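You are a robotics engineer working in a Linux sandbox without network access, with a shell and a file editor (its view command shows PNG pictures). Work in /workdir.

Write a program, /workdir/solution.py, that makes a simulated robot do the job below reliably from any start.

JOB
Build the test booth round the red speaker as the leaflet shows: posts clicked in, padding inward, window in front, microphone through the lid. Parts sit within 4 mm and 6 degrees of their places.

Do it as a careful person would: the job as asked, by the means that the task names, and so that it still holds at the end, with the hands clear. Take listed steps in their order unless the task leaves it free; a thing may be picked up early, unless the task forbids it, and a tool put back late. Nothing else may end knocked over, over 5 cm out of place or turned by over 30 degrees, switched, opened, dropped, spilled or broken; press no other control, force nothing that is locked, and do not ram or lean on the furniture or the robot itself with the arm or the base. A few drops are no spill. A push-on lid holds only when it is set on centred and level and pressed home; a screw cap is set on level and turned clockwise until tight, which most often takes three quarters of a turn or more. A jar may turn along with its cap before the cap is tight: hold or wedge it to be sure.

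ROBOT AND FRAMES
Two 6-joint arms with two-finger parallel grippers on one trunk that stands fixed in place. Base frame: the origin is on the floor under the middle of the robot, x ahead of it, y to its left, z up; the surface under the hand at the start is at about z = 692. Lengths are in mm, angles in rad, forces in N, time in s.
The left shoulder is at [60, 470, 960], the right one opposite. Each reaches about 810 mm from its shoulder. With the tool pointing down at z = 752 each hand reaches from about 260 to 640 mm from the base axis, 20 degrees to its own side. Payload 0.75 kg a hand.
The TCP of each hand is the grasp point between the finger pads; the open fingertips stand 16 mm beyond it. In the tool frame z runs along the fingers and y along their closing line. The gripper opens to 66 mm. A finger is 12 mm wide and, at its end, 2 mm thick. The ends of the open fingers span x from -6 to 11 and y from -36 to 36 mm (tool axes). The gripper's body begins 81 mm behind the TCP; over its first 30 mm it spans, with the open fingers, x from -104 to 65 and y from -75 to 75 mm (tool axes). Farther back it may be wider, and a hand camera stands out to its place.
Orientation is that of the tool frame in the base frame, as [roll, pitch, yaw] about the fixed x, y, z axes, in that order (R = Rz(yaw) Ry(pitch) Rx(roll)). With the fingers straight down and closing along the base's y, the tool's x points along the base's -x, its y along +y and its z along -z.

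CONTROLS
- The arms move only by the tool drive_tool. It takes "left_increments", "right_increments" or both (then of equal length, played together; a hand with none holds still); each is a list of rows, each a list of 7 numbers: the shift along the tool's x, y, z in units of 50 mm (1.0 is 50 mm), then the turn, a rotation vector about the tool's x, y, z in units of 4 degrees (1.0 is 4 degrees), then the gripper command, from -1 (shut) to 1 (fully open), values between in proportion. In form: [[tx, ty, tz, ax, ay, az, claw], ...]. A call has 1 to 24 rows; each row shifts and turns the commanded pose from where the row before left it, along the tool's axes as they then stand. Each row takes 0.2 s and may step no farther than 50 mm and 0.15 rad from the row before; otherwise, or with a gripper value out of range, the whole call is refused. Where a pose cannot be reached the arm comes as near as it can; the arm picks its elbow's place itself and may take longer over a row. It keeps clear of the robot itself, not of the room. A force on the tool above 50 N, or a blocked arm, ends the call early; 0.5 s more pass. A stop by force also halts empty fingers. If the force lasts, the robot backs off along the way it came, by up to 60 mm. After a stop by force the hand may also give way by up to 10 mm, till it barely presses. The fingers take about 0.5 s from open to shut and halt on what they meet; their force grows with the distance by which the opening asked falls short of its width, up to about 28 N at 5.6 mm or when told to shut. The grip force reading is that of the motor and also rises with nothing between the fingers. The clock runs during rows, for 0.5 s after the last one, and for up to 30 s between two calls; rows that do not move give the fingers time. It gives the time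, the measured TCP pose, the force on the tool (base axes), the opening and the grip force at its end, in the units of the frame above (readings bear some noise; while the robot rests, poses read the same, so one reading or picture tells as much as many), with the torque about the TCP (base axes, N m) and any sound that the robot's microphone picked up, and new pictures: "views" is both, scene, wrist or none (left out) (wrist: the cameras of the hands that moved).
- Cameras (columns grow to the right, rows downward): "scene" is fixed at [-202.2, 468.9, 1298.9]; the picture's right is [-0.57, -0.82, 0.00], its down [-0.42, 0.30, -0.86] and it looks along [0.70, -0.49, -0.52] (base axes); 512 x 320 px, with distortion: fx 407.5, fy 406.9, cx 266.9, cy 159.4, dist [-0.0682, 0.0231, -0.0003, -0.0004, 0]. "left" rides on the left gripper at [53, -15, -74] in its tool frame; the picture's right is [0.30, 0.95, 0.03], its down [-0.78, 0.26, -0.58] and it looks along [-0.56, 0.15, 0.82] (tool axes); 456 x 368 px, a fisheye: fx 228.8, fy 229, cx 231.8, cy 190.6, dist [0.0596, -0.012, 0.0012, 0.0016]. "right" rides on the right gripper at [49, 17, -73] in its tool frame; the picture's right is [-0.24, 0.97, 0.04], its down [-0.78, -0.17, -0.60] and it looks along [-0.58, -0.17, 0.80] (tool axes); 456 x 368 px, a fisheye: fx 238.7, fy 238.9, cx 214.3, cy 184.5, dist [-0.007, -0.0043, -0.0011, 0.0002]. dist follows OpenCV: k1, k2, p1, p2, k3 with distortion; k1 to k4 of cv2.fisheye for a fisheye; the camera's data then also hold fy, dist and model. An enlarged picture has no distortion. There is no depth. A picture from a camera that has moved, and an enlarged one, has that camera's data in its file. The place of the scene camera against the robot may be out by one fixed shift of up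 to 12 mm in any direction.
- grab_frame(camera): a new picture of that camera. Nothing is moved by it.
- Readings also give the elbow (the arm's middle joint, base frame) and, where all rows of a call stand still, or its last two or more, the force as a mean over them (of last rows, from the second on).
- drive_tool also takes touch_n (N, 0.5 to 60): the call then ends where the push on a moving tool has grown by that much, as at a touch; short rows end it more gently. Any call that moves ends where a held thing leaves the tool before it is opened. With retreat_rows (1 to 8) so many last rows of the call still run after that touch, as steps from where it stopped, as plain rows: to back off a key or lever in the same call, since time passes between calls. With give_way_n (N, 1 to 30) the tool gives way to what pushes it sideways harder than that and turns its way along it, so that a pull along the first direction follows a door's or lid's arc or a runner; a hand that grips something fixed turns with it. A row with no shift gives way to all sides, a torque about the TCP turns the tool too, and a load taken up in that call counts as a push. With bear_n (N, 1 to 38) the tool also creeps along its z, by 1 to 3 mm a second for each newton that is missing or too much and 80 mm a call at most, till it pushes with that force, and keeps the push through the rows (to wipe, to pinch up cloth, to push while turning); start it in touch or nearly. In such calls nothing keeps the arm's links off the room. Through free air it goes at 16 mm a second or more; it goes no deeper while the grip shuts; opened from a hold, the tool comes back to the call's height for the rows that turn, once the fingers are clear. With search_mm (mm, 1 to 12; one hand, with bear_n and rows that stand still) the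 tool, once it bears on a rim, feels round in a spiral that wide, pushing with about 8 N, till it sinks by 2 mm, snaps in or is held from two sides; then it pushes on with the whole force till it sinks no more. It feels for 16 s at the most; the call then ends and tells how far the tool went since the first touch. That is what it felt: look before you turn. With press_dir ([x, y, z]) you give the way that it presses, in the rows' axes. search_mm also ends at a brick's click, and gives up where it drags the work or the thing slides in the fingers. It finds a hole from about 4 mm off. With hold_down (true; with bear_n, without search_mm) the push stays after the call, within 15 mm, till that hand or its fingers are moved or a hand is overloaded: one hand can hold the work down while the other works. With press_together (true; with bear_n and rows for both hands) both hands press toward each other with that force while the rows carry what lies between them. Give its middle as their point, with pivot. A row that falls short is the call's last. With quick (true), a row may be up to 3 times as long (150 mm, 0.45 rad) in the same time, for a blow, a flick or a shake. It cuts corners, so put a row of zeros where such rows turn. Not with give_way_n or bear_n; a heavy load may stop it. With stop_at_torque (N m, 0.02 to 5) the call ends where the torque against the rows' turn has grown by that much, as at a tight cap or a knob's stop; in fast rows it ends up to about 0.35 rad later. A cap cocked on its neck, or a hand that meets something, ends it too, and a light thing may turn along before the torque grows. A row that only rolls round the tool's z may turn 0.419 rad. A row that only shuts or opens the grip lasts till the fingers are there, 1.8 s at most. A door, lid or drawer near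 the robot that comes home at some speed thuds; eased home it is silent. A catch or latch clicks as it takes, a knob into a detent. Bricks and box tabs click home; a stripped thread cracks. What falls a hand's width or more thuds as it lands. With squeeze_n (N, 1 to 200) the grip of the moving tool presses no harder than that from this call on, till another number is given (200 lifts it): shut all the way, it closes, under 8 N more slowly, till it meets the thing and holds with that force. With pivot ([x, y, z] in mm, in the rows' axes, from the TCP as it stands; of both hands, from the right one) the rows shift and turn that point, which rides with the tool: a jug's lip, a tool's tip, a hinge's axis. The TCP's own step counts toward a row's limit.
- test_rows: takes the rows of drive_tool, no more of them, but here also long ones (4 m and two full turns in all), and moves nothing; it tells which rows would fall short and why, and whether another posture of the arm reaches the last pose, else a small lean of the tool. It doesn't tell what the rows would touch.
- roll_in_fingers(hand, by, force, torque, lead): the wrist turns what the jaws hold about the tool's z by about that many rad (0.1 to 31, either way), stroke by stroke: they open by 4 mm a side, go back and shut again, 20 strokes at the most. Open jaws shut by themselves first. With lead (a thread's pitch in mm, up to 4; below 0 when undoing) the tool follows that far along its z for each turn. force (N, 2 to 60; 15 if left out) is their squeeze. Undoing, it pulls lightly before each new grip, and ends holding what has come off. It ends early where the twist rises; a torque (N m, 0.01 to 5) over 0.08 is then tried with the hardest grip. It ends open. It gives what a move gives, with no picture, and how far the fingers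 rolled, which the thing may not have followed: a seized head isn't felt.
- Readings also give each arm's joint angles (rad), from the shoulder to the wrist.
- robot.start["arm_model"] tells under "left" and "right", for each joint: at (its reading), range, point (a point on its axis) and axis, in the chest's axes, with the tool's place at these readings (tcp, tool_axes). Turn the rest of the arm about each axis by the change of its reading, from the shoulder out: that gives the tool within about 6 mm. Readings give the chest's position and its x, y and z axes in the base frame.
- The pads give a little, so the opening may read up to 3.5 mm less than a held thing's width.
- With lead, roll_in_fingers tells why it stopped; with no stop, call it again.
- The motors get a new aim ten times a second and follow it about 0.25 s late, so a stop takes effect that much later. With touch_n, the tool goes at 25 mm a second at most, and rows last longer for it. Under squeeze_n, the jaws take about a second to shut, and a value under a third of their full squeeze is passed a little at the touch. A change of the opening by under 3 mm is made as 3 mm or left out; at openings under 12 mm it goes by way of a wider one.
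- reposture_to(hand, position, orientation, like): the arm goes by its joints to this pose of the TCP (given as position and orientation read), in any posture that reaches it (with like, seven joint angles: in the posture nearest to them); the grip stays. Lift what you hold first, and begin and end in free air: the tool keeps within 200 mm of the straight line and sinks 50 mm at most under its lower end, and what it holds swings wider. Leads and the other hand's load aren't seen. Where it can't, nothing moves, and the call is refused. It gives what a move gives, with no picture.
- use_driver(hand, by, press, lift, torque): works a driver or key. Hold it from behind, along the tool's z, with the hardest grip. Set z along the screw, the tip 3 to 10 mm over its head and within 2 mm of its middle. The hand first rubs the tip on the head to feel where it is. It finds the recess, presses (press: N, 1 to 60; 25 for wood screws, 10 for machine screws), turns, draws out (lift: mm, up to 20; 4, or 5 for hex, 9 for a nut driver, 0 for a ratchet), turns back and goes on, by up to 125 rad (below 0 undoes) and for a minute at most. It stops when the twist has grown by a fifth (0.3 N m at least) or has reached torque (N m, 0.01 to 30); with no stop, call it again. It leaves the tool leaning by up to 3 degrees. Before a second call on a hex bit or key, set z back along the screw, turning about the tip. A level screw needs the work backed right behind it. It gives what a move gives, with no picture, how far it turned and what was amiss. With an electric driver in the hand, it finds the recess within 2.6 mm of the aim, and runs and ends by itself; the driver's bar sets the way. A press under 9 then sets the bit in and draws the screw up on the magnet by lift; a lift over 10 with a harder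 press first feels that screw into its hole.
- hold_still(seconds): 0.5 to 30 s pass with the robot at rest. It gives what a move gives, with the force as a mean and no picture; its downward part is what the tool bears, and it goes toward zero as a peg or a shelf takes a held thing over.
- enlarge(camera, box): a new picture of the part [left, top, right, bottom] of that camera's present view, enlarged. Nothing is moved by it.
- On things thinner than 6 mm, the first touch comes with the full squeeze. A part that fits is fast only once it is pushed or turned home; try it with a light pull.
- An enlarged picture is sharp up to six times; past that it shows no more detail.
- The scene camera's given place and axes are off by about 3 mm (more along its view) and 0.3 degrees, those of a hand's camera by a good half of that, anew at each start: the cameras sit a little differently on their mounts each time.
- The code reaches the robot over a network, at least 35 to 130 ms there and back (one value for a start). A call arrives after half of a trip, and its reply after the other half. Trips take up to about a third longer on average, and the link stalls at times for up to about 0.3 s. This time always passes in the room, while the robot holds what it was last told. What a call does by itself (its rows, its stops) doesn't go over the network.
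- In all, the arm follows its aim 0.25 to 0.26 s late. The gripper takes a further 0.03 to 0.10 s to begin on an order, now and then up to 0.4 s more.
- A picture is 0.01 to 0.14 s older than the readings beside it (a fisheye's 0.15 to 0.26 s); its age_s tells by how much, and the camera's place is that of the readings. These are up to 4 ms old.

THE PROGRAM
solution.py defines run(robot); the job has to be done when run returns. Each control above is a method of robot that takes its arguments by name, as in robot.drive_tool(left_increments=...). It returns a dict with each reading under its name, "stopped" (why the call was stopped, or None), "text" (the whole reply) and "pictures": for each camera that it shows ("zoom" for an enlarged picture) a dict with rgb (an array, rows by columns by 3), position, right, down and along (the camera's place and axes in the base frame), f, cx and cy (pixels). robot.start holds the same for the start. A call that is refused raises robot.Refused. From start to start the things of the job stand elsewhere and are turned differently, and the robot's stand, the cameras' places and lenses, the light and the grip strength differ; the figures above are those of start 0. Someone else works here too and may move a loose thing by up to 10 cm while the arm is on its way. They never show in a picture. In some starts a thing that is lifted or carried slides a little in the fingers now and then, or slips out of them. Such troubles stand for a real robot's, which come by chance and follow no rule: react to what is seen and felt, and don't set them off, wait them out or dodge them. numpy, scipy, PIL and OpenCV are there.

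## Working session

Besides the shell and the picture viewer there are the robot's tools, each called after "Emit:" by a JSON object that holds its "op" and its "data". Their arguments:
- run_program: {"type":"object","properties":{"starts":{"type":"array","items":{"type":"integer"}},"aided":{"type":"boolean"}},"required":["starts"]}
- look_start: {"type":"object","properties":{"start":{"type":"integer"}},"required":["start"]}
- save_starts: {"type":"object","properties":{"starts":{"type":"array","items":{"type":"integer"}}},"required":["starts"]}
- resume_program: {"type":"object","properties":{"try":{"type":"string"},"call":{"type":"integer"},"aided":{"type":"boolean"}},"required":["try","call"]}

Start 0 reads:
time: 0.0
left_position: [397.9, 321.0, 986.1]
left_orientation: [3.133, -0.018, 3.142]
left_force: [-1.4, 0.6, -0.8]
left_torque: [0.01, 0.03, -0.01]
left_width: 65.9
left_grasp_force: 0.1
left_joint angles: [0.415, 0.075, 0.0, 1.728, 0.0, 1.36, 0.415]
left_elbow: [134.8, 437.1, 1255.0]
right_position: [286.0, -26.9, 992.3]
right_orientation: [-3.121, -0.01, -3.137]
right_force: [-0.1, 0.4, 0.1]
right_torque: [0.02, -0.01, -0.02]
right_width: 65.9
right_grasp_force: 0.0
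right_joint angles: [1.1, 0.527, 0.0, 1.035, 0.002, 1.604, 1.093]
right_elbow: [152.0, -289.9, 1189.1]
chest position: [-0.2, 0.0, 960.0]
chest axes: [[1.0, 0.0001, 0.0], [-0.0001, 1.0, 0.0], [0.0, 0.0, 1.0]]
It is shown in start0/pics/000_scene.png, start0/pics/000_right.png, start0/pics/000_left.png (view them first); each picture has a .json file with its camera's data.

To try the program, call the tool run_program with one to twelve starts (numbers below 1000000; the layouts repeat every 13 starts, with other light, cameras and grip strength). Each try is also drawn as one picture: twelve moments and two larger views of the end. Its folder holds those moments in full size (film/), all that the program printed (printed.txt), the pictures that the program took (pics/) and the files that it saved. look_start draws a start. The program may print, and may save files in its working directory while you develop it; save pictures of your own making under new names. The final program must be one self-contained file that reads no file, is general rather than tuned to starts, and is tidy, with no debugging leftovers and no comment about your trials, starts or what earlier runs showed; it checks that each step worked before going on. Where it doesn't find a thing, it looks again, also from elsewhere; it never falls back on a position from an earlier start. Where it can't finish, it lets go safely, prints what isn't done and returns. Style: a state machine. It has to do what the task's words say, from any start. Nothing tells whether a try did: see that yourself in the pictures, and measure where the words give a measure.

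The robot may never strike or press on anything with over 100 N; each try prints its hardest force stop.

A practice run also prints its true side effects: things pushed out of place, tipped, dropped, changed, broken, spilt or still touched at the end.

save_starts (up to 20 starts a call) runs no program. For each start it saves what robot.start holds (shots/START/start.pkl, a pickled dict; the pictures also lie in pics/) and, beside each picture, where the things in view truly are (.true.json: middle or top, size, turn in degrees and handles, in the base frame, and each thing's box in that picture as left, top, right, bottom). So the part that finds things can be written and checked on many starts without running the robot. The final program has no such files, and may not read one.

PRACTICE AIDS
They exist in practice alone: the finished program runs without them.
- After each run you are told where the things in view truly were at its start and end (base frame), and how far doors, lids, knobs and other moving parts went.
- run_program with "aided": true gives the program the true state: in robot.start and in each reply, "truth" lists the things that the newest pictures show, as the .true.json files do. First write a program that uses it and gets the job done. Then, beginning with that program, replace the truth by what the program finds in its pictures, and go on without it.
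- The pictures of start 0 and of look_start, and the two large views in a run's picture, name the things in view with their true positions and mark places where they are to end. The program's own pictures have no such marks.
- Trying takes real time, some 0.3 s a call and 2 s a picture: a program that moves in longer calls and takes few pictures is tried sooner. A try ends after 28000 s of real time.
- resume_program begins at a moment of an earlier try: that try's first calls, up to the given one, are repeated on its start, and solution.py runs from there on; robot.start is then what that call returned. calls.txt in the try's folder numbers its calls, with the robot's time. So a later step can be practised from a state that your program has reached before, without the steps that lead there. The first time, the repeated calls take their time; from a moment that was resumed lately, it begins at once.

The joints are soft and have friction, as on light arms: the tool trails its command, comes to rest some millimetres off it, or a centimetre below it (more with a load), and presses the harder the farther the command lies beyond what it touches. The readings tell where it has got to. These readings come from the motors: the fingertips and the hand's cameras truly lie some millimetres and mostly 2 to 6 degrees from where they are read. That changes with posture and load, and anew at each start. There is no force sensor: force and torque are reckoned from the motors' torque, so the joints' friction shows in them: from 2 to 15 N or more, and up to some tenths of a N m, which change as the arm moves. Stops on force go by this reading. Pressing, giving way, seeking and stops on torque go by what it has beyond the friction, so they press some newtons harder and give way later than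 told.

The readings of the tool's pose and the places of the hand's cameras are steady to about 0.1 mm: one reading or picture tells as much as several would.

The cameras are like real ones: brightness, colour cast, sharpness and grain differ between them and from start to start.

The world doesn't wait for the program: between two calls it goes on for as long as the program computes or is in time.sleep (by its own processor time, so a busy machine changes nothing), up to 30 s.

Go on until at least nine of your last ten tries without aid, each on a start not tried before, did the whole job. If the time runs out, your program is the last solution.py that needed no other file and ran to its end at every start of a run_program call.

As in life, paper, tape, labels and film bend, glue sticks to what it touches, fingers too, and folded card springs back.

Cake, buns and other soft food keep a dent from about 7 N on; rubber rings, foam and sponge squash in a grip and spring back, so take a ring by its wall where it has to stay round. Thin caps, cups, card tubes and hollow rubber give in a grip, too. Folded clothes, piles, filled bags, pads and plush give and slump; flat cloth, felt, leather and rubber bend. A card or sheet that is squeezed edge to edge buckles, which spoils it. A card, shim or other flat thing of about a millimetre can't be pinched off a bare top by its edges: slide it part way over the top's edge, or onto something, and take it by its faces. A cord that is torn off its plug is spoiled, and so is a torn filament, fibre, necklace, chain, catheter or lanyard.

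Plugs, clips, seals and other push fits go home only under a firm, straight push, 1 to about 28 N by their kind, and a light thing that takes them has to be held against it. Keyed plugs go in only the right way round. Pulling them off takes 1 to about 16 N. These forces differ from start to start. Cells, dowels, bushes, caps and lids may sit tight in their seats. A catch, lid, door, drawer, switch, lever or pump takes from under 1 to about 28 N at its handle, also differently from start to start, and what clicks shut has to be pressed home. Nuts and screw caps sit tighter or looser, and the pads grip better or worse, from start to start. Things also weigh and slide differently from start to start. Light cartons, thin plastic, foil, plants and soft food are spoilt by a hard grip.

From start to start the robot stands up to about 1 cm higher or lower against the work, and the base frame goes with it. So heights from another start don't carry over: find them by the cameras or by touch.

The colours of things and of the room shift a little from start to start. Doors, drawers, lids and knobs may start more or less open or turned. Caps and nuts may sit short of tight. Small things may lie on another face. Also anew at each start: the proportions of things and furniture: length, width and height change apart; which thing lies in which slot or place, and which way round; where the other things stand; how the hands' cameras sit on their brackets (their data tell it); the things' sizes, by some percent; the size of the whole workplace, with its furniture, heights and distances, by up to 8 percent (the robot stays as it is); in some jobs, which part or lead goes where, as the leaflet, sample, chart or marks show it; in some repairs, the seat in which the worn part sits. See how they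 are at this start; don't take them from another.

```bash
cd /workdir; ls -laR . | head -50; cat start0/pics/*.json; nproc; free -g; python3 -c "import cv2, scipy, numpy, sys; print(cv2.__version__, scipy.__version__, numpy.__version__, sys.version)"
```

```text
.:
total 16
drwxr-xr-x  4 agent agent 4096 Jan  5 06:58 .
drwxr-xr-x 22 root  root  4096 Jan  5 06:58 ..
drwxr-xr-x  2 agent agent 4096 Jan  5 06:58 pics
drwxr-xr-x  3 agent agent 4096 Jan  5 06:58 start0

./pics:
total 8
drwxr-xr-x 2 agent agent 4096 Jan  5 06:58 .
drwxr-xr-x 4 agent agent 4096 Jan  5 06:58 ..

./start0:
total 12
drwxr-xr-x 3 agent agent 4096 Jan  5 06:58 .
drwxr-xr-x 4 agent agent 4096 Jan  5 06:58 ..
drwxr-xr-x 2 agent agent 4096 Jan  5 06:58 pics

./start0/pics:
total 704
drwxr-xr-x 2 agent agent   4096 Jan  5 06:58 .
drwxr-xr-x 3 agent agent   4096 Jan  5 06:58 ..
-rw-r--r-- 1 agent agent    270 Jan  1  1970 000_left.json
-rw-r--r-- 1 agent agent 206399 Jan  1  1970 000_left.png
-rw-r--r-- 1 agent agent    275 Jan  1  1970 000_right.json
-rw-r--r-- 1 agent agent 247053 Jan  1  1970 000_right.png
-rw-r--r-- 1 agent agent    278 Jan  1  1970 000_scene.json
-rw-r--r-- 1 agent agent 240859 Jan  1  1970 000_scene.png
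{"position": [345.5, 304.8, 1060.5], "right": [-0.2985, 0.9544, -0.0107], "down": [0.7861, 0.2522, 0.5642], "along": [0.5412, 0.16, -0.8255], "f": 228.8, "cx": 231.8, "cy": 190.6, "fy": 229.0, "dist": [0.0596, -0.012, 0.0012, 0.0016], "model": "fisheye", "age_s": 0.219}{"position": [238.8, -10.0, 1066.3], "right": [0.2308, 0.9711, -0.0615], "down": [0.7895, -0.1499, 0.5951], "along": [0.5688, -0.1858, -0.8013], "f": 238.7, "cx": 214.3, "cy": 184.5, "fy": 238.9, "dist": [-0.007, -0.0043, -0.0011, 0.0002], "model": "fisheye", "age_s": 0.216}{"position": [-202.2, 468.9, 1298.9], "right": [-0.5732, -0.8194, 0.0], "down": [-0.4248, 0.2971, -0.8552], "along": [0.7007, -0.4902, -0.5184], "f": 407.5, "cx": 266.9, "cy": 159.4, "fy": 406.9, "dist": [-0.0682, 0.0231, -0.0003, -0.0004, 0], "model": "radial", "age_s": 0.085}2
               total        used        free      shared  buff/cache   available
Mem:               3           0           3           0           0           3
Swap:              0           0           0
4.12.0 1.16.1 2.3.5 3.13.15 (main, Aug  5 2026, 12:25:43) [GCC 15.3.0]
```

View /workdir/start0/pics/000_scene.png

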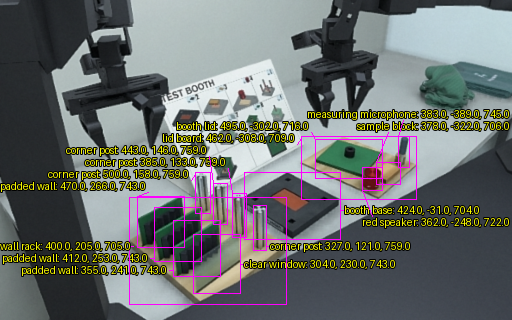

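View /workdir/start0/pics/000_right.png

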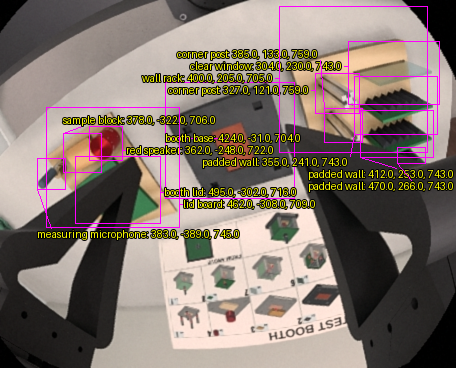

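View /workdir/start0/pics/000_left.png

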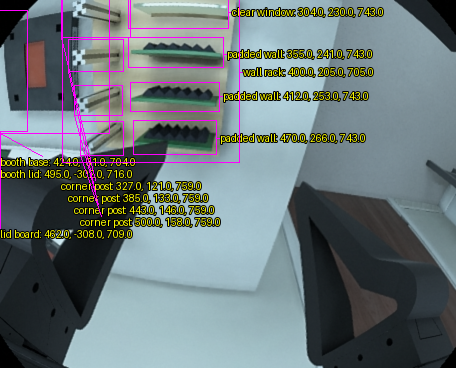

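Emit:
{"op": "save_starts", "data": {"starts": [0,1,2,3,4,5,6,7,8,9,10,11,12,13,14,15,16,17,18,19]}}

```text
shots/0: start.pkl, pics/000_scene.true.json, pics/000_right.true.json, pics/000_left.true.json
shots/1: start.pkl, pics/000_scene.true.json, pics/000_right.true.json, pics/000_left.true.json
shots/2: start.pkl, pics/000_scene.true.json, pics/000_right.true.json, pics/000_left.true.json
shots/3: start.pkl, pics/000_scene.true.json, pics/000_right.true.json, pics/000_left.true.json
shots/4: start.pkl, pics/000_scene.true.json, pics/000_right.true.json, pics/000_left.true.json
shots/5: start.pkl, pics/000_scene.true.json, pics/000_right.true.json, pics/000_left.true.json
shots/6: start.pkl, pics/000_scene.true.json, pics/000_right.true.json, pics/000_left.true.json
shots/7: start.pkl, pics/000_scene.true.json, pics/000_right.true.json, pics/000_left.true.json
shots/8: start.pkl, pics/000_scene.true.json, pics/000_right.true.json, pics/000_left.true.json
shots/9: start.pkl, pics/000_scene.true.json, pics/000_right.true.json, pics/000_left.true.json
shots/10: start.pkl, pics/000_scene.true.json, pics/000_right.true.json, pics/000_left.true.json
shots/11: start.pkl, pics/000_scene.true.json, pics/000_right.true.json, pics/000_left.true.json
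shots/12: start.pkl, pics/000_scene.true.json, pics/000_right.true.json, pics/000_left.true.json
shots/13: start.pkl, pics/000_scene.true.json, pics/000_right.true.json, pics/000_left.true.json
shots/14: start.pkl, pics/000_scene.true.json, pics/000_right.true.json, pics/000_left.true.json
shots/15: start.pkl, pics/000_scene.true.json, pics/000_right.true.json, pics/000_left.true.json
shots/16: start.pkl, pics/000_scene.true.json, pics/000_right.true.json, pics/000_left.true.json
shots/17: start.pkl, pics/000_scene.true.json, pics/000_right.true.json, pics/000_left.true.json
shots/18: start.pkl, pics/000_scene.true.json, pics/000_right.true.json, pics/000_left.true.json
shots/19: start.pkl, pics/000_scene.true.json, pics/000_right.true.json, pics/000_left.true.json
```

```bash
cd /workdir; ls -R shots | head -30; cat shots/0/pics/*scene*.true.json
```

```text
shots:
0
1
10
11
12
13
14
15
16
17
18
19
2
3
4
5
6
7
8
9

shots/0:
pics
start.pkl

shots/0/pics:
000_left.json
000_left.png
000_left.true.json
{"time_s": 0.0, "things": [{"name": "booth base", "centre": [424.0, -31.0, 704.0], "size": [169.0, 169.0, 23.0], "yaw": -170.0, "tilt": 0, "foot_top_z": [692.0, 715.0], "box": [244, 172, 340, 239]}, {"name": "sample block", "centre": [378.0, -322.0, 706.0], "size": [80.0, 50.0, 14.0], "yaw": 102.0, "tilt": 0, "foot_top_z": [699.0, 713.0], "box": [376, 162, 400, 184]}, {"name": "red speaker", "centre": [362.0, -248.0, 722.0], "size": [45.0, 45.0, 45.0], "yaw": 171.0, "tilt": 0, "foot_top_z": [699.0, 745.0], "box": [362, 167, 382, 190]}, {"name": "clear window", "centre": [304.0, 230.0, 743.0], "size": [107.0, 4.0, 94.0], "yaw": 102.0, "tilt": 0, "foot_top_z": [696.0, 790.0], "box": [193, 233, 240, 292]}, {"name": "padded wall", "centre": [355.0, 241.0, 743.0], "size": [107.0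, 15.0, 94.0], "yaw": -78.0, "tilt": 2, "foot_top_z": [695.0, 790.0], "box": [173, 220, 220, 276]}, {"name": "padded wall", "centre": [412.0, 253.0, 743.0], "size": [107.0, 15.0, 94.0], "yaw": -78.0, "tilt": 2, "foot_top_z": [695.0, 790.0], "box": [154, 207, 201, 261]}, {"name": "padded wall", "centre": [470.0, 266.0, 743.0], "size": [107.0, 15.0, 94.0], "yaw": -78.0, "tilt": 2, "foot_top_z": [695.0, 790.0], "box": [137, 196, 184, 247]}, {"name": "booth lid", "centre": [495.0, -302.0, 716.0], "size": [143.0, 143.0, 33.0], "yaw": -159.0, "tilt": 0, "foot_top_z": [699.0, 733.0], "box": [315, 139, 382, 178]}, {"name": "measuring microphone", "centre": [383.0, -389.0, 745.0], "size": [20.0, 20.0, 91.0], "yaw": 94.0, "tilt": 0, "foot_top_z": [699.0, 790.0], "box": [398, 136, 409, 167]}, {"name": "corner post", "centre": [327.0, 121.0, 759.0], "size": [18.0, 18.0, 108.0], "yaw": 109.0, "tilt": 0, "foot_top_z": [705.0, 813.0], "box": [253, 205, 266, 250]}, {"name": "corner post", "centre": [385.0, 133.0, 759.0], "size": [18.0, 18.0, 108.0], "yaw": 102.0, "tilt": 0, "foot_top_z": [705.0, 813.0], "box": [232, 193, 246, 237]}, {"name": "corner post", "centre": [443.0, 146.0, 759.0], "size": [18.0, 18.0, 108.0], "yaw": -169.0, "tilt": 0, "foot_top_z": [705.0, 813.0], "box": [213, 183, 227, 224]}, {"name": "corner post", "centre": [500.0, 158.0, 759.0], "size": [18.0, 18.0, 108.0], "yaw": 102.0, "tilt": 0, "foot_top_z": [705.0, 813.0], "box": [195, 172, 210, 213]}, {"name": "wall rack", "centre": [400.0, 205.0, 705.0], "size": [214.0, 250.0, 24.0], "yaw": -78.0, "tilt": 0, "foot_top_z": [692.0, 717.0], "box": [129, 197, 286, 304]}, {"name": "lid board", "centre": [462.0, -308.0, 709.0], "size": [214.0, 250.0, 33.0], "yaw": -78.0, "tilt": 0, "foot_top_z": [692.0, 726.0], "box": [301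, 136, 416, 199]}]}
```

```bash
cd /workdir; cat > show_true.py <<'E'
import json,sys
for s in sys.argv[1:]:
    T={}
    print('--',s)
    seen=set()
    for c in ['scene','left','right']:
        d=json.load(open(f'shots/{s}/pics/000_{c}.true.json'))
        for t in d['things']:
            k=(t['name'],tuple(t['centre']))
            if k in seen: continue
            seen.add(k)
            print('%-22s'%t['name'],t['centre'],t['size'],t['yaw'],t['tilt'],t['foot_top_z'],{k:v for k,v in t.items() if k not in('name','centre','size','yaw','tilt','foot_top_z','box')} or '', '' if c=='scene' else c)
E
python3 show_true.py 1 2 3 4 13; python3 -c "
import pickle
d=pickle.load(open('shots/0/start.pkl','rb'))
for k,v in d.items():
    if k!='pictures': print(k,v)
    else:
        for c,p in v.items(): print(c,{a:(b if a!='rgb' else b.shape) for a,b in p.items()})
"
```

```text
-- 1
booth base             [413.0, -289.0, 722.0] [175.0, 175.0, 22.0] -42.0 0 [710.0, 733.0]  
sample block           [222.0, -485.0, 724.0] [83.0, 51.0, 14.0] 82.0 0 [717.0, 731.0]  
red speaker            [245.0, -400.0, 740.0] [46.0, 46.0, 45.0] -152.0 0 [717.0, 762.0]  
clear window           [376.0, 39.0, 760.0] [110.0, 5.0, 93.0] 80.0 0 [714.0, 806.0]  
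padded wall            [429.0, 30.0, 760.0] [110.0, 16.0, 93.0] -100.0 2 [713.0, 806.0]  
padded wall            [489.0, 19.0, 760.0] [110.0, 16.0, 93.0] -100.0 2 [713.0, 806.0]  
padded wall            [549.0, 9.0, 760.0] [110.0, 16.0, 93.0] -100.0 2 [713.0, 806.0]  
booth lid              [341.0, -538.0, 734.0] [147.0, 147.0, 33.0] 88.0 0 [717.0, 750.0]  
measuring microphone   [221.0, -559.0, 762.0] [20.0, 20.0, 89.0] 124.0 0 [717.0, 806.0]  
corner post            [357.0, -74.0, 776.0] [18.0, 18.0, 106.0] 80.0 0 [722.0, 829.0]  
corner post            [417.0, -85.0, 776.0] [18.0, 18.0, 106.0] 80.0 0 [722.0, 829.0]  
corner post            [476.0, -95.0, 776.0] [18.0, 18.0, 106.0] 80.0 0 [722.0, 829.0]  
corner post            [536.0, -105.0, 776.0] [18.0, 18.0, 106.0] 80.0 0 [722.0, 829.0]  
test booth leaflet     [657.0, -331.0, 832.0] [402.0, 185.0, 244.0] -102.0 0 [710.0, 954.0]  
wall rack              [459.0, -22.0, 722.0] [221.0, 257.0, 24.0] -100.0 0 [710.0, 734.0]  
lid board              [304.0, -513.0, 727.0] [221.0, 257.0, 33.0] -106.0 0 [710.0, 743.0]  
-- 2
booth base             [494.0, -63.0, 717.0] [176.0, 176.0, 23.0] 12.0 0 [705.0, 728.0]  
sample block           [438.0, -337.0, 719.0] [83.0, 52.0, 14.0] -71.0 0 [712.0, 726.0]  
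red speaker            [428.0, -237.0, 735.0] [46.0, 46.0, 45.0] 76.0 0 [712.0, 758.0]  
clear window           [376.0, 260.0, 756.0] [110.0, 5.0, 94.0] 97.0 0 [709.0, 803.0]  
padded wall            [429.0, 267.0, 756.0] [110.0, 16.0, 94.0] -83.0 2 [708.0, 803.0]  
padded wall            [490.0, 274.0, 756.0] [110.0, 16.0, 94.0] -83.0 2 [708.0, 803.0]  
padded wall            [550.0, 282.0, 756.0] [110.0, 16.0, 94.0] -83.0 2 [708.0, 803.0]  
booth lid              [585.0, -298.0, 729.0] [148.0, 148.0, 33.0] 104.0 0 [712.0, 745.0]  
measuring microphone   [442.0, -414.0, 758.0] [20.0, 20.0, 91.0] 76.0 0 [712.0, 803.0]  
corner post            [390.0, 145.0, 772.0] [18.0, 18.0, 108.0] 97.0 0 [717.0, 826.0]  
corner post            [451.0, 153.0, 772.0] [18.0, 18.0, 108.0] -180.0 0 [717.0, 826.0]  
corner post            [511.0, 160.0, 772.0] [18.0, 18.0, 108.0] 98.0 0 [717.0, 826.0]  
corner post            [572.0, 168.0, 772.0] [18.0, 18.0, 108.0] 97.0 0 [717.0, 826.0]  
wall rack              [473.0, 226.0, 717.0] [222.0, 259.0, 24.0] -83.0 0 [705.0, 730.0]  
lid board              [530.0, -302.0, 722.0] [222.0, 259.0, 33.0] -78.0 0 [705.0, 738.0]  
-- 3
booth base             [515.0, 8.0, 706.0] [169.0, 169.0, 22.0] 81.0 0 [696.0, 717.0]  
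sample block           [380.0, -240.0, 709.0] [80.0, 50.0, 13.0] 95.0 0 [702.0, 716.0]  
red speaker            [389.0, -154.0, 724.0] [44.0, 44.0, 43.0] 27.0 0 [702.0, 746.0]  
clear window           [363.0, 267.0, 744.0] [106.0, 4.0, 90.0] 106.0 0 [699.0, 789.0]  
padded wall            [413.0, 282.0, 744.0] [106.0, 15.0, 90.0] -74.0 2 [698.0, 789.0]  
padded wall            [469.0, 298.0, 744.0] [106.0, 15.0, 90.0] -74.0 2 [698.0, 789.0]  
padded wall            [526.0, 315.0, 744.0] [106.0, 15.0, 90.0] -74.0 2 [698.0, 789.0]  
booth lid              [500.0, -266.0, 718.0] [143.0, 143.0, 32.0] 78.0 0 [702.0, 734.0]  
measuring microphone   [350.0, -341.0, 746.0] [20.0, 20.0, 87.0] 133.0 0 [702.0, 789.0]  
corner post            [394.0, 160.0, 759.0] [18.0, 18.0, 103.0] 106.0 0 [707.0, 811.0]  
corner post            [451.0, 177.0, 759.0] [18.0, 18.0, 103.0] -80.0 0 [707.0, 811.0]  
corner post            [507.0, 193.0, 759.0] [18.0, 18.0, 103.0] -79.0 0 [707.0, 811.0]  
corner post            [563.0, 210.0, 759.0] [18.0, 18.0, 103.0] -167.0 0 [707.0, 811.0]  
wall rack              [461.0, 249.0, 707.0] [214.0, 249.0, 23.0] -74.0 0 [696.0, 719.0]  
lid board              [456.0, -252.0, 711.0] [214.0, 249.0, 32.0] -96.0 0 [696.0, 727.0]  
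test booth leaflet     [731.0, -52.0, 815.0] [390.0, 179.0, 238.0] -87.0 0 [696.0, 934.0]  
-- 4
booth base             [421.0, -214.0, 755.0] [194.0, 194.0, 24.0] -7.0 0 [743.0, 767.0]  
sample block           [393.0, -476.0, 758.0] [92.0, 57.0, 15.0] -115.0 0 [750.0, 765.0]  
red speaker            [405.0, -379.0, 775.0] [51.0, 51.0, 49.0] 132.0 0 [750.0, 799.0]  
clear window           [339.0, 115.0, 797.0] [122.0, 5.0, 101.0] 97.0 0 [746.0, 848.0]  
padded wall            [398.0, 122.0, 797.0] [122.0, 17.0, 101.0] -83.0 2 [746.0, 848.0]  
padded wall            [465.0, 131.0, 797.0] [122.0, 17.0, 101.0] -83.0 2 [746.0, 848.0]  
padded wall            [532.0, 139.0, 797.0] [122.0, 17.0, 101.0] -83.0 2 [746.0, 848.0]  
booth lid              [561.0, -496.0, 768.0] [164.0, 164.0, 36.0] 141.0 0 [750.0, 786.0]  
measuring microphone   [409.0, -559.0, 799.0] [22.0, 22.0, 98.0] 33.0 0 [750.0, 848.0]  
corner post            [355.0, -12.0, 814.0] [20.0, 20.0, 116.0] 104.0 0 [756.0, 872.0]  
corner post            [422.0, -4.0, 814.0] [20.0, 20.0, 116.0] 97.0 0 [756.0, 872.0]  
corner post            [489.0, 5.0, 814.0] [20.0, 20.0, 116.0] 97.0 0 [756.0, 872.0]  
corner post            [556.0, 13.0, 814.0] [20.0, 20.0, 116.0] -85.0 0 [756.0, 872.0]  
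wall rack              [447.0, 77.0, 756.0] [245.0, 286.0, 26.0] -83.0 0 [743.0, 769.0]  
lid board              [496.0, -481.0, 760.0] [245.0, 286.0, 36.0] -98.0 0 [743.0, 778.0]  
test booth leaflet     [775.0, -117.0, 872.0] [430.0, 197.0, 259.0] -81.0 0 [743.0, 1001.0]  
-- 13
booth base             [424.0, -31.0, 704.0] [169.0, 169.0, 23.0] -170.0 0 [692.0, 715.0]  
sample block           [378.0, -322.0, 706.0] [80.0, 50.0, 14.0] 102.0 0 [699.0, 713.0]  
red speaker            [362.0, -248.0, 722.0] [45.0, 45.0, 45.0] 171.0 0 [699.0, 745.0]  
clear window           [304.0, 230.0, 743.0] [107.0, 4.0, 94.0] 102.0 0 [696.0, 790.0]  
padded wall            [355.0, 241.0, 743.0] [107.0, 15.0, 94.0] -78.0 2 [695.0, 790.0]  
padded wall            [412.0, 253.0, 743.0] [107.0, 15.0, 94.0] -78.0 2 [695.0, 790.0]  
padded wall            [470.0, 266.0, 743.0] [107.0, 15.0, 94.0] -78.0 2 [695.0, 790.0]  
booth lid              [495.0, -302.0, 716.0] [143.0, 143.0, 33.0] -159.0 0 [699.0, 733.0]  
measuring microphone   [383.0, -389.0, 745.0] [20.0, 20.0, 91.0] 94.0 0 [699.0, 790.0]  
corner post            [327.0, 121.0, 759.0] [18.0, 18.0, 108.0] 109.0 0 [705.0, 813.0]  
corner post            [385.0, 133.0, 759.0] [18.0, 18.0, 108.0] 102.0 0 [705.0, 813.0]  
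corner post            [443.0, 146.0, 759.0] [18.0, 18.0, 108.0] -169.0 0 [705.0, 813.0]  
corner post            [500.0, 158.0, 759.0] [18.0, 18.0, 108.0] 102.0 0 [705.0, 813.0]  
wall rack              [400.0, 205.0, 705.0] [214.0, 250.0, 24.0] -78.0 0 [692.0, 717.0]  
test booth leaflet     [691.0, -40.0, 813.0] [401.0, 184.0, 242.0] -79.0 0 [692.0, 934.0]  
lid board              [462.0, -308.0, 709.0] [214.0, 250.0, 33.0] -78.0 0 [692.0, 726.0]  
stopped None
text time: 0.0
left_position: [397.9, 321.0, 986.1]
left_orientation: [3.133, -0.018, 3.142]
left_force: [-1.4, 0.6, -0.8]
left_torque: [0.01, 0.03, -0.01]
left_width: 65.9
left_grasp_force: 0.1
left_joint angles: [0.415, 0.075, 0.0, 1.728, 0.0, 1.36, 0.415]
left_elbow: [134.8, 437.1, 1255.0]
right_position: [286.0, -26.9, 992.3]
right_orientation: [-3.121, -0.01, -3.137]
right_force: [-0.1, 0.4, 0.1]
right_torque: [0.02, -0.01, -0.02]
right_width: 65.9
right_grasp_force: 0.0
right_joint angles: [1.1, 0.527, 0.0, 1.035, 0.002, 1.604, 1.093]
right_elbow: [152.0, -289.9, 1189.1]
chest position: [-0.2, 0.0, 960.0]
chest axes: [[1.0, 0.0001, 0.0], [-0.0001, 1.0, 0.0], [0.0, 0.0, 1.0]]
time 0.0
left_position [397.9, 321.0, 986.1]
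left_orientation [3.133, -0.018, 3.142]
left_force [-1.4, 0.6, -0.8]
left_torque [0.01, 0.03, -0.01]
left_width 65.9
left_grasp_force 0.1
left_joint angles [0.415, 0.075, 0.0, 1.728, 0.0, 1.36, 0.415]
left_elbow [134.8, 437.1, 1255.0]
right_position [286.0, -26.9, 992.3]
right_orientation [-3.121, -0.01, -3.137]
right_force [-0.1, 0.4, 0.1]
right_torque [0.02, -0.01, -0.02]
right_width 65.9
right_grasp_force 0.0
right_joint angles [1.1, 0.527, 0.0, 1.035, 0.002, 1.604, 1.093]
right_elbow [152.0, -289.9, 1189.1]
chest position [-0.2, 0.0, 960.0]
chest axes [[1.0, 0.0001, 0.0], [-0.0001, 1.0, 0.0], [0.0, 0.0, 1.0]]
scene {'position': array([-202.2,  468.9, 1298.9]), 'right': array([-0.5732, -0.8194,  0.    ]), 'down': array([-0.4248,  0.2971, -0.8552]), 'along': array([ 0.7007, -0.4902, -0.5184]), 'f': 407.5, 'cx': 266.9, 'cy': 159.4, 'fy': 406.9, 'dist': array([-0.0682,  0.0231, -0.0003, -0.0004,  0.    ]), 'model': 'radial', 'age_s': 0.085, 'rgb': (320, 512, 3)}
right {'position': array([ 238.8,  -10. , 1066.3]), 'right': array([ 0.2308,  0.9711, -0.0615]), 'down': array([ 0.7895, -0.1499,  0.5951]), 'along': array([ 0.5688, -0.1858, -0.8013]), 'f': 238.7, 'cx': 214.3, 'cy': 184.5, 'fy': 238.9, 'dist': array([-0.007 , -0.0043, -0.0011,  0.0002]), 'model': 'fisheye', 'age_s': 0.216, 'rgb': (368, 456, 3)}
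left {'position': array([ 345.5,  304.8, 1060.5]), 'right': array([-0.2985,  0.9544, -0.0107]), 'down': array([0.7861, 0.2522, 0.5642]), 'along': array([ 0.5412,  0.16  , -0.8255]), 'f': 228.8, 'cx': 231.8, 'cy': 190.6, 'fy': 229.0, 'dist': array([ 0.0596, -0.012 ,  0.0012,  0.0016]), 'model': 'fisheye', 'age_s': 0.219, 'rgb': (368, 456, 3)}
arm_model {'left': {'at': [0.41539, 0.07435, 0.00017, 1.7284, -0.0007, 1.35979, 0.41452], 'range': [[-3.05433, 3.05433], [-1.81514, 1.22173], [0.0, 0.0], [0.03491, 3.10669], [-3.05433, 3.05433], [-1.8326, 2.19911], [-3.05433, 3.05433]], 'point': [[60.0, 470.0, -48.1], [60.0, 470.0, 0.0], [60.0, 470.0, 0.0], [134.7, 437.0, 294.7], [312.8, 358.5, 248.8], [401.9, 319.2, 225.8], [399.9, 320.2, 121.0]], 'axis': [[0.0, 0.0, -1.0], [0.4036, 0.9149, 0.0], [0.0, 0.0, 0.0], [0.4036, 0.9149, 0.0], [-0.8904, 0.3928, 0.2299], [0.4037, 0.9149, 0.0007], [0.0189, -0.0091, 0.9998]], 'slides': [False, False, False, False, False, False, False], 'tcp': [398.2, 321.0, 26.1], 'tool_axes': [[-0.9998, 0.0002, 0.0181], [0.0003, 1.0, 0.0091], [-0.0181, 0.0091, -0.9998]]}, 'right': {'at': [1.09886, 0.52657, 0.0, 1.0355, 0.00087, 1.60326, 1.09205], 'range': [[-3.05433, 3.05433], [-1.81514, 1.22173], [0.0, 0.0], [0.03491, 3.10669], [-3.05433, 3.05433], [-1.8326, 2.19911], [-3.05433, 3.05433]], 'point': [[60.0, -470.0, -48.0], [60.0, -470.0, 0.0], [60.0, -470.0, 0.0], [151.9, -289.8, 229.4], [242.8, -111.7, 231.1], [288.3, -22.6, 232.0], [287.1, -24.8, 127.3]], 'axis': [[0.0, 0.0, 1.0], [-0.8907, 0.4545, 0.0], [0.0, 0.0, 0.0], [-0.8907, 0.4545, 0.0], [0.4545, 0.8907, 0.0086], [-0.8907, 0.4545, 0.0009], [-0.0116, -0.0209, -0.9997]], 'slides': [False, False, False, False, False, False, False], 'tcp': [286.0, -26.8, 32.3], 'tool_axes': [[-0.9999, -0.006, 0.011], [-0.0062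, 0.9998, -0.0208], [-0.0109, -0.0209, -0.9997]]}}
```

```bash
cd /workdir; mkdir -p v; python3 -c "
import pickle,numpy as np,cv2
ims=[]
for s in range(12):
    d=pickle.load(open(f'shots/{s}/start.pkl','rb'))
    ims.append(d['pictures']['scene']['rgb'])
im=np.vstack([np.hstack(ims[i*3:i*3+3]) for i in range(4)])
cv2.imwrite('v/a.png',im[:,:,::-1])
"
```

```text
(no output)
```

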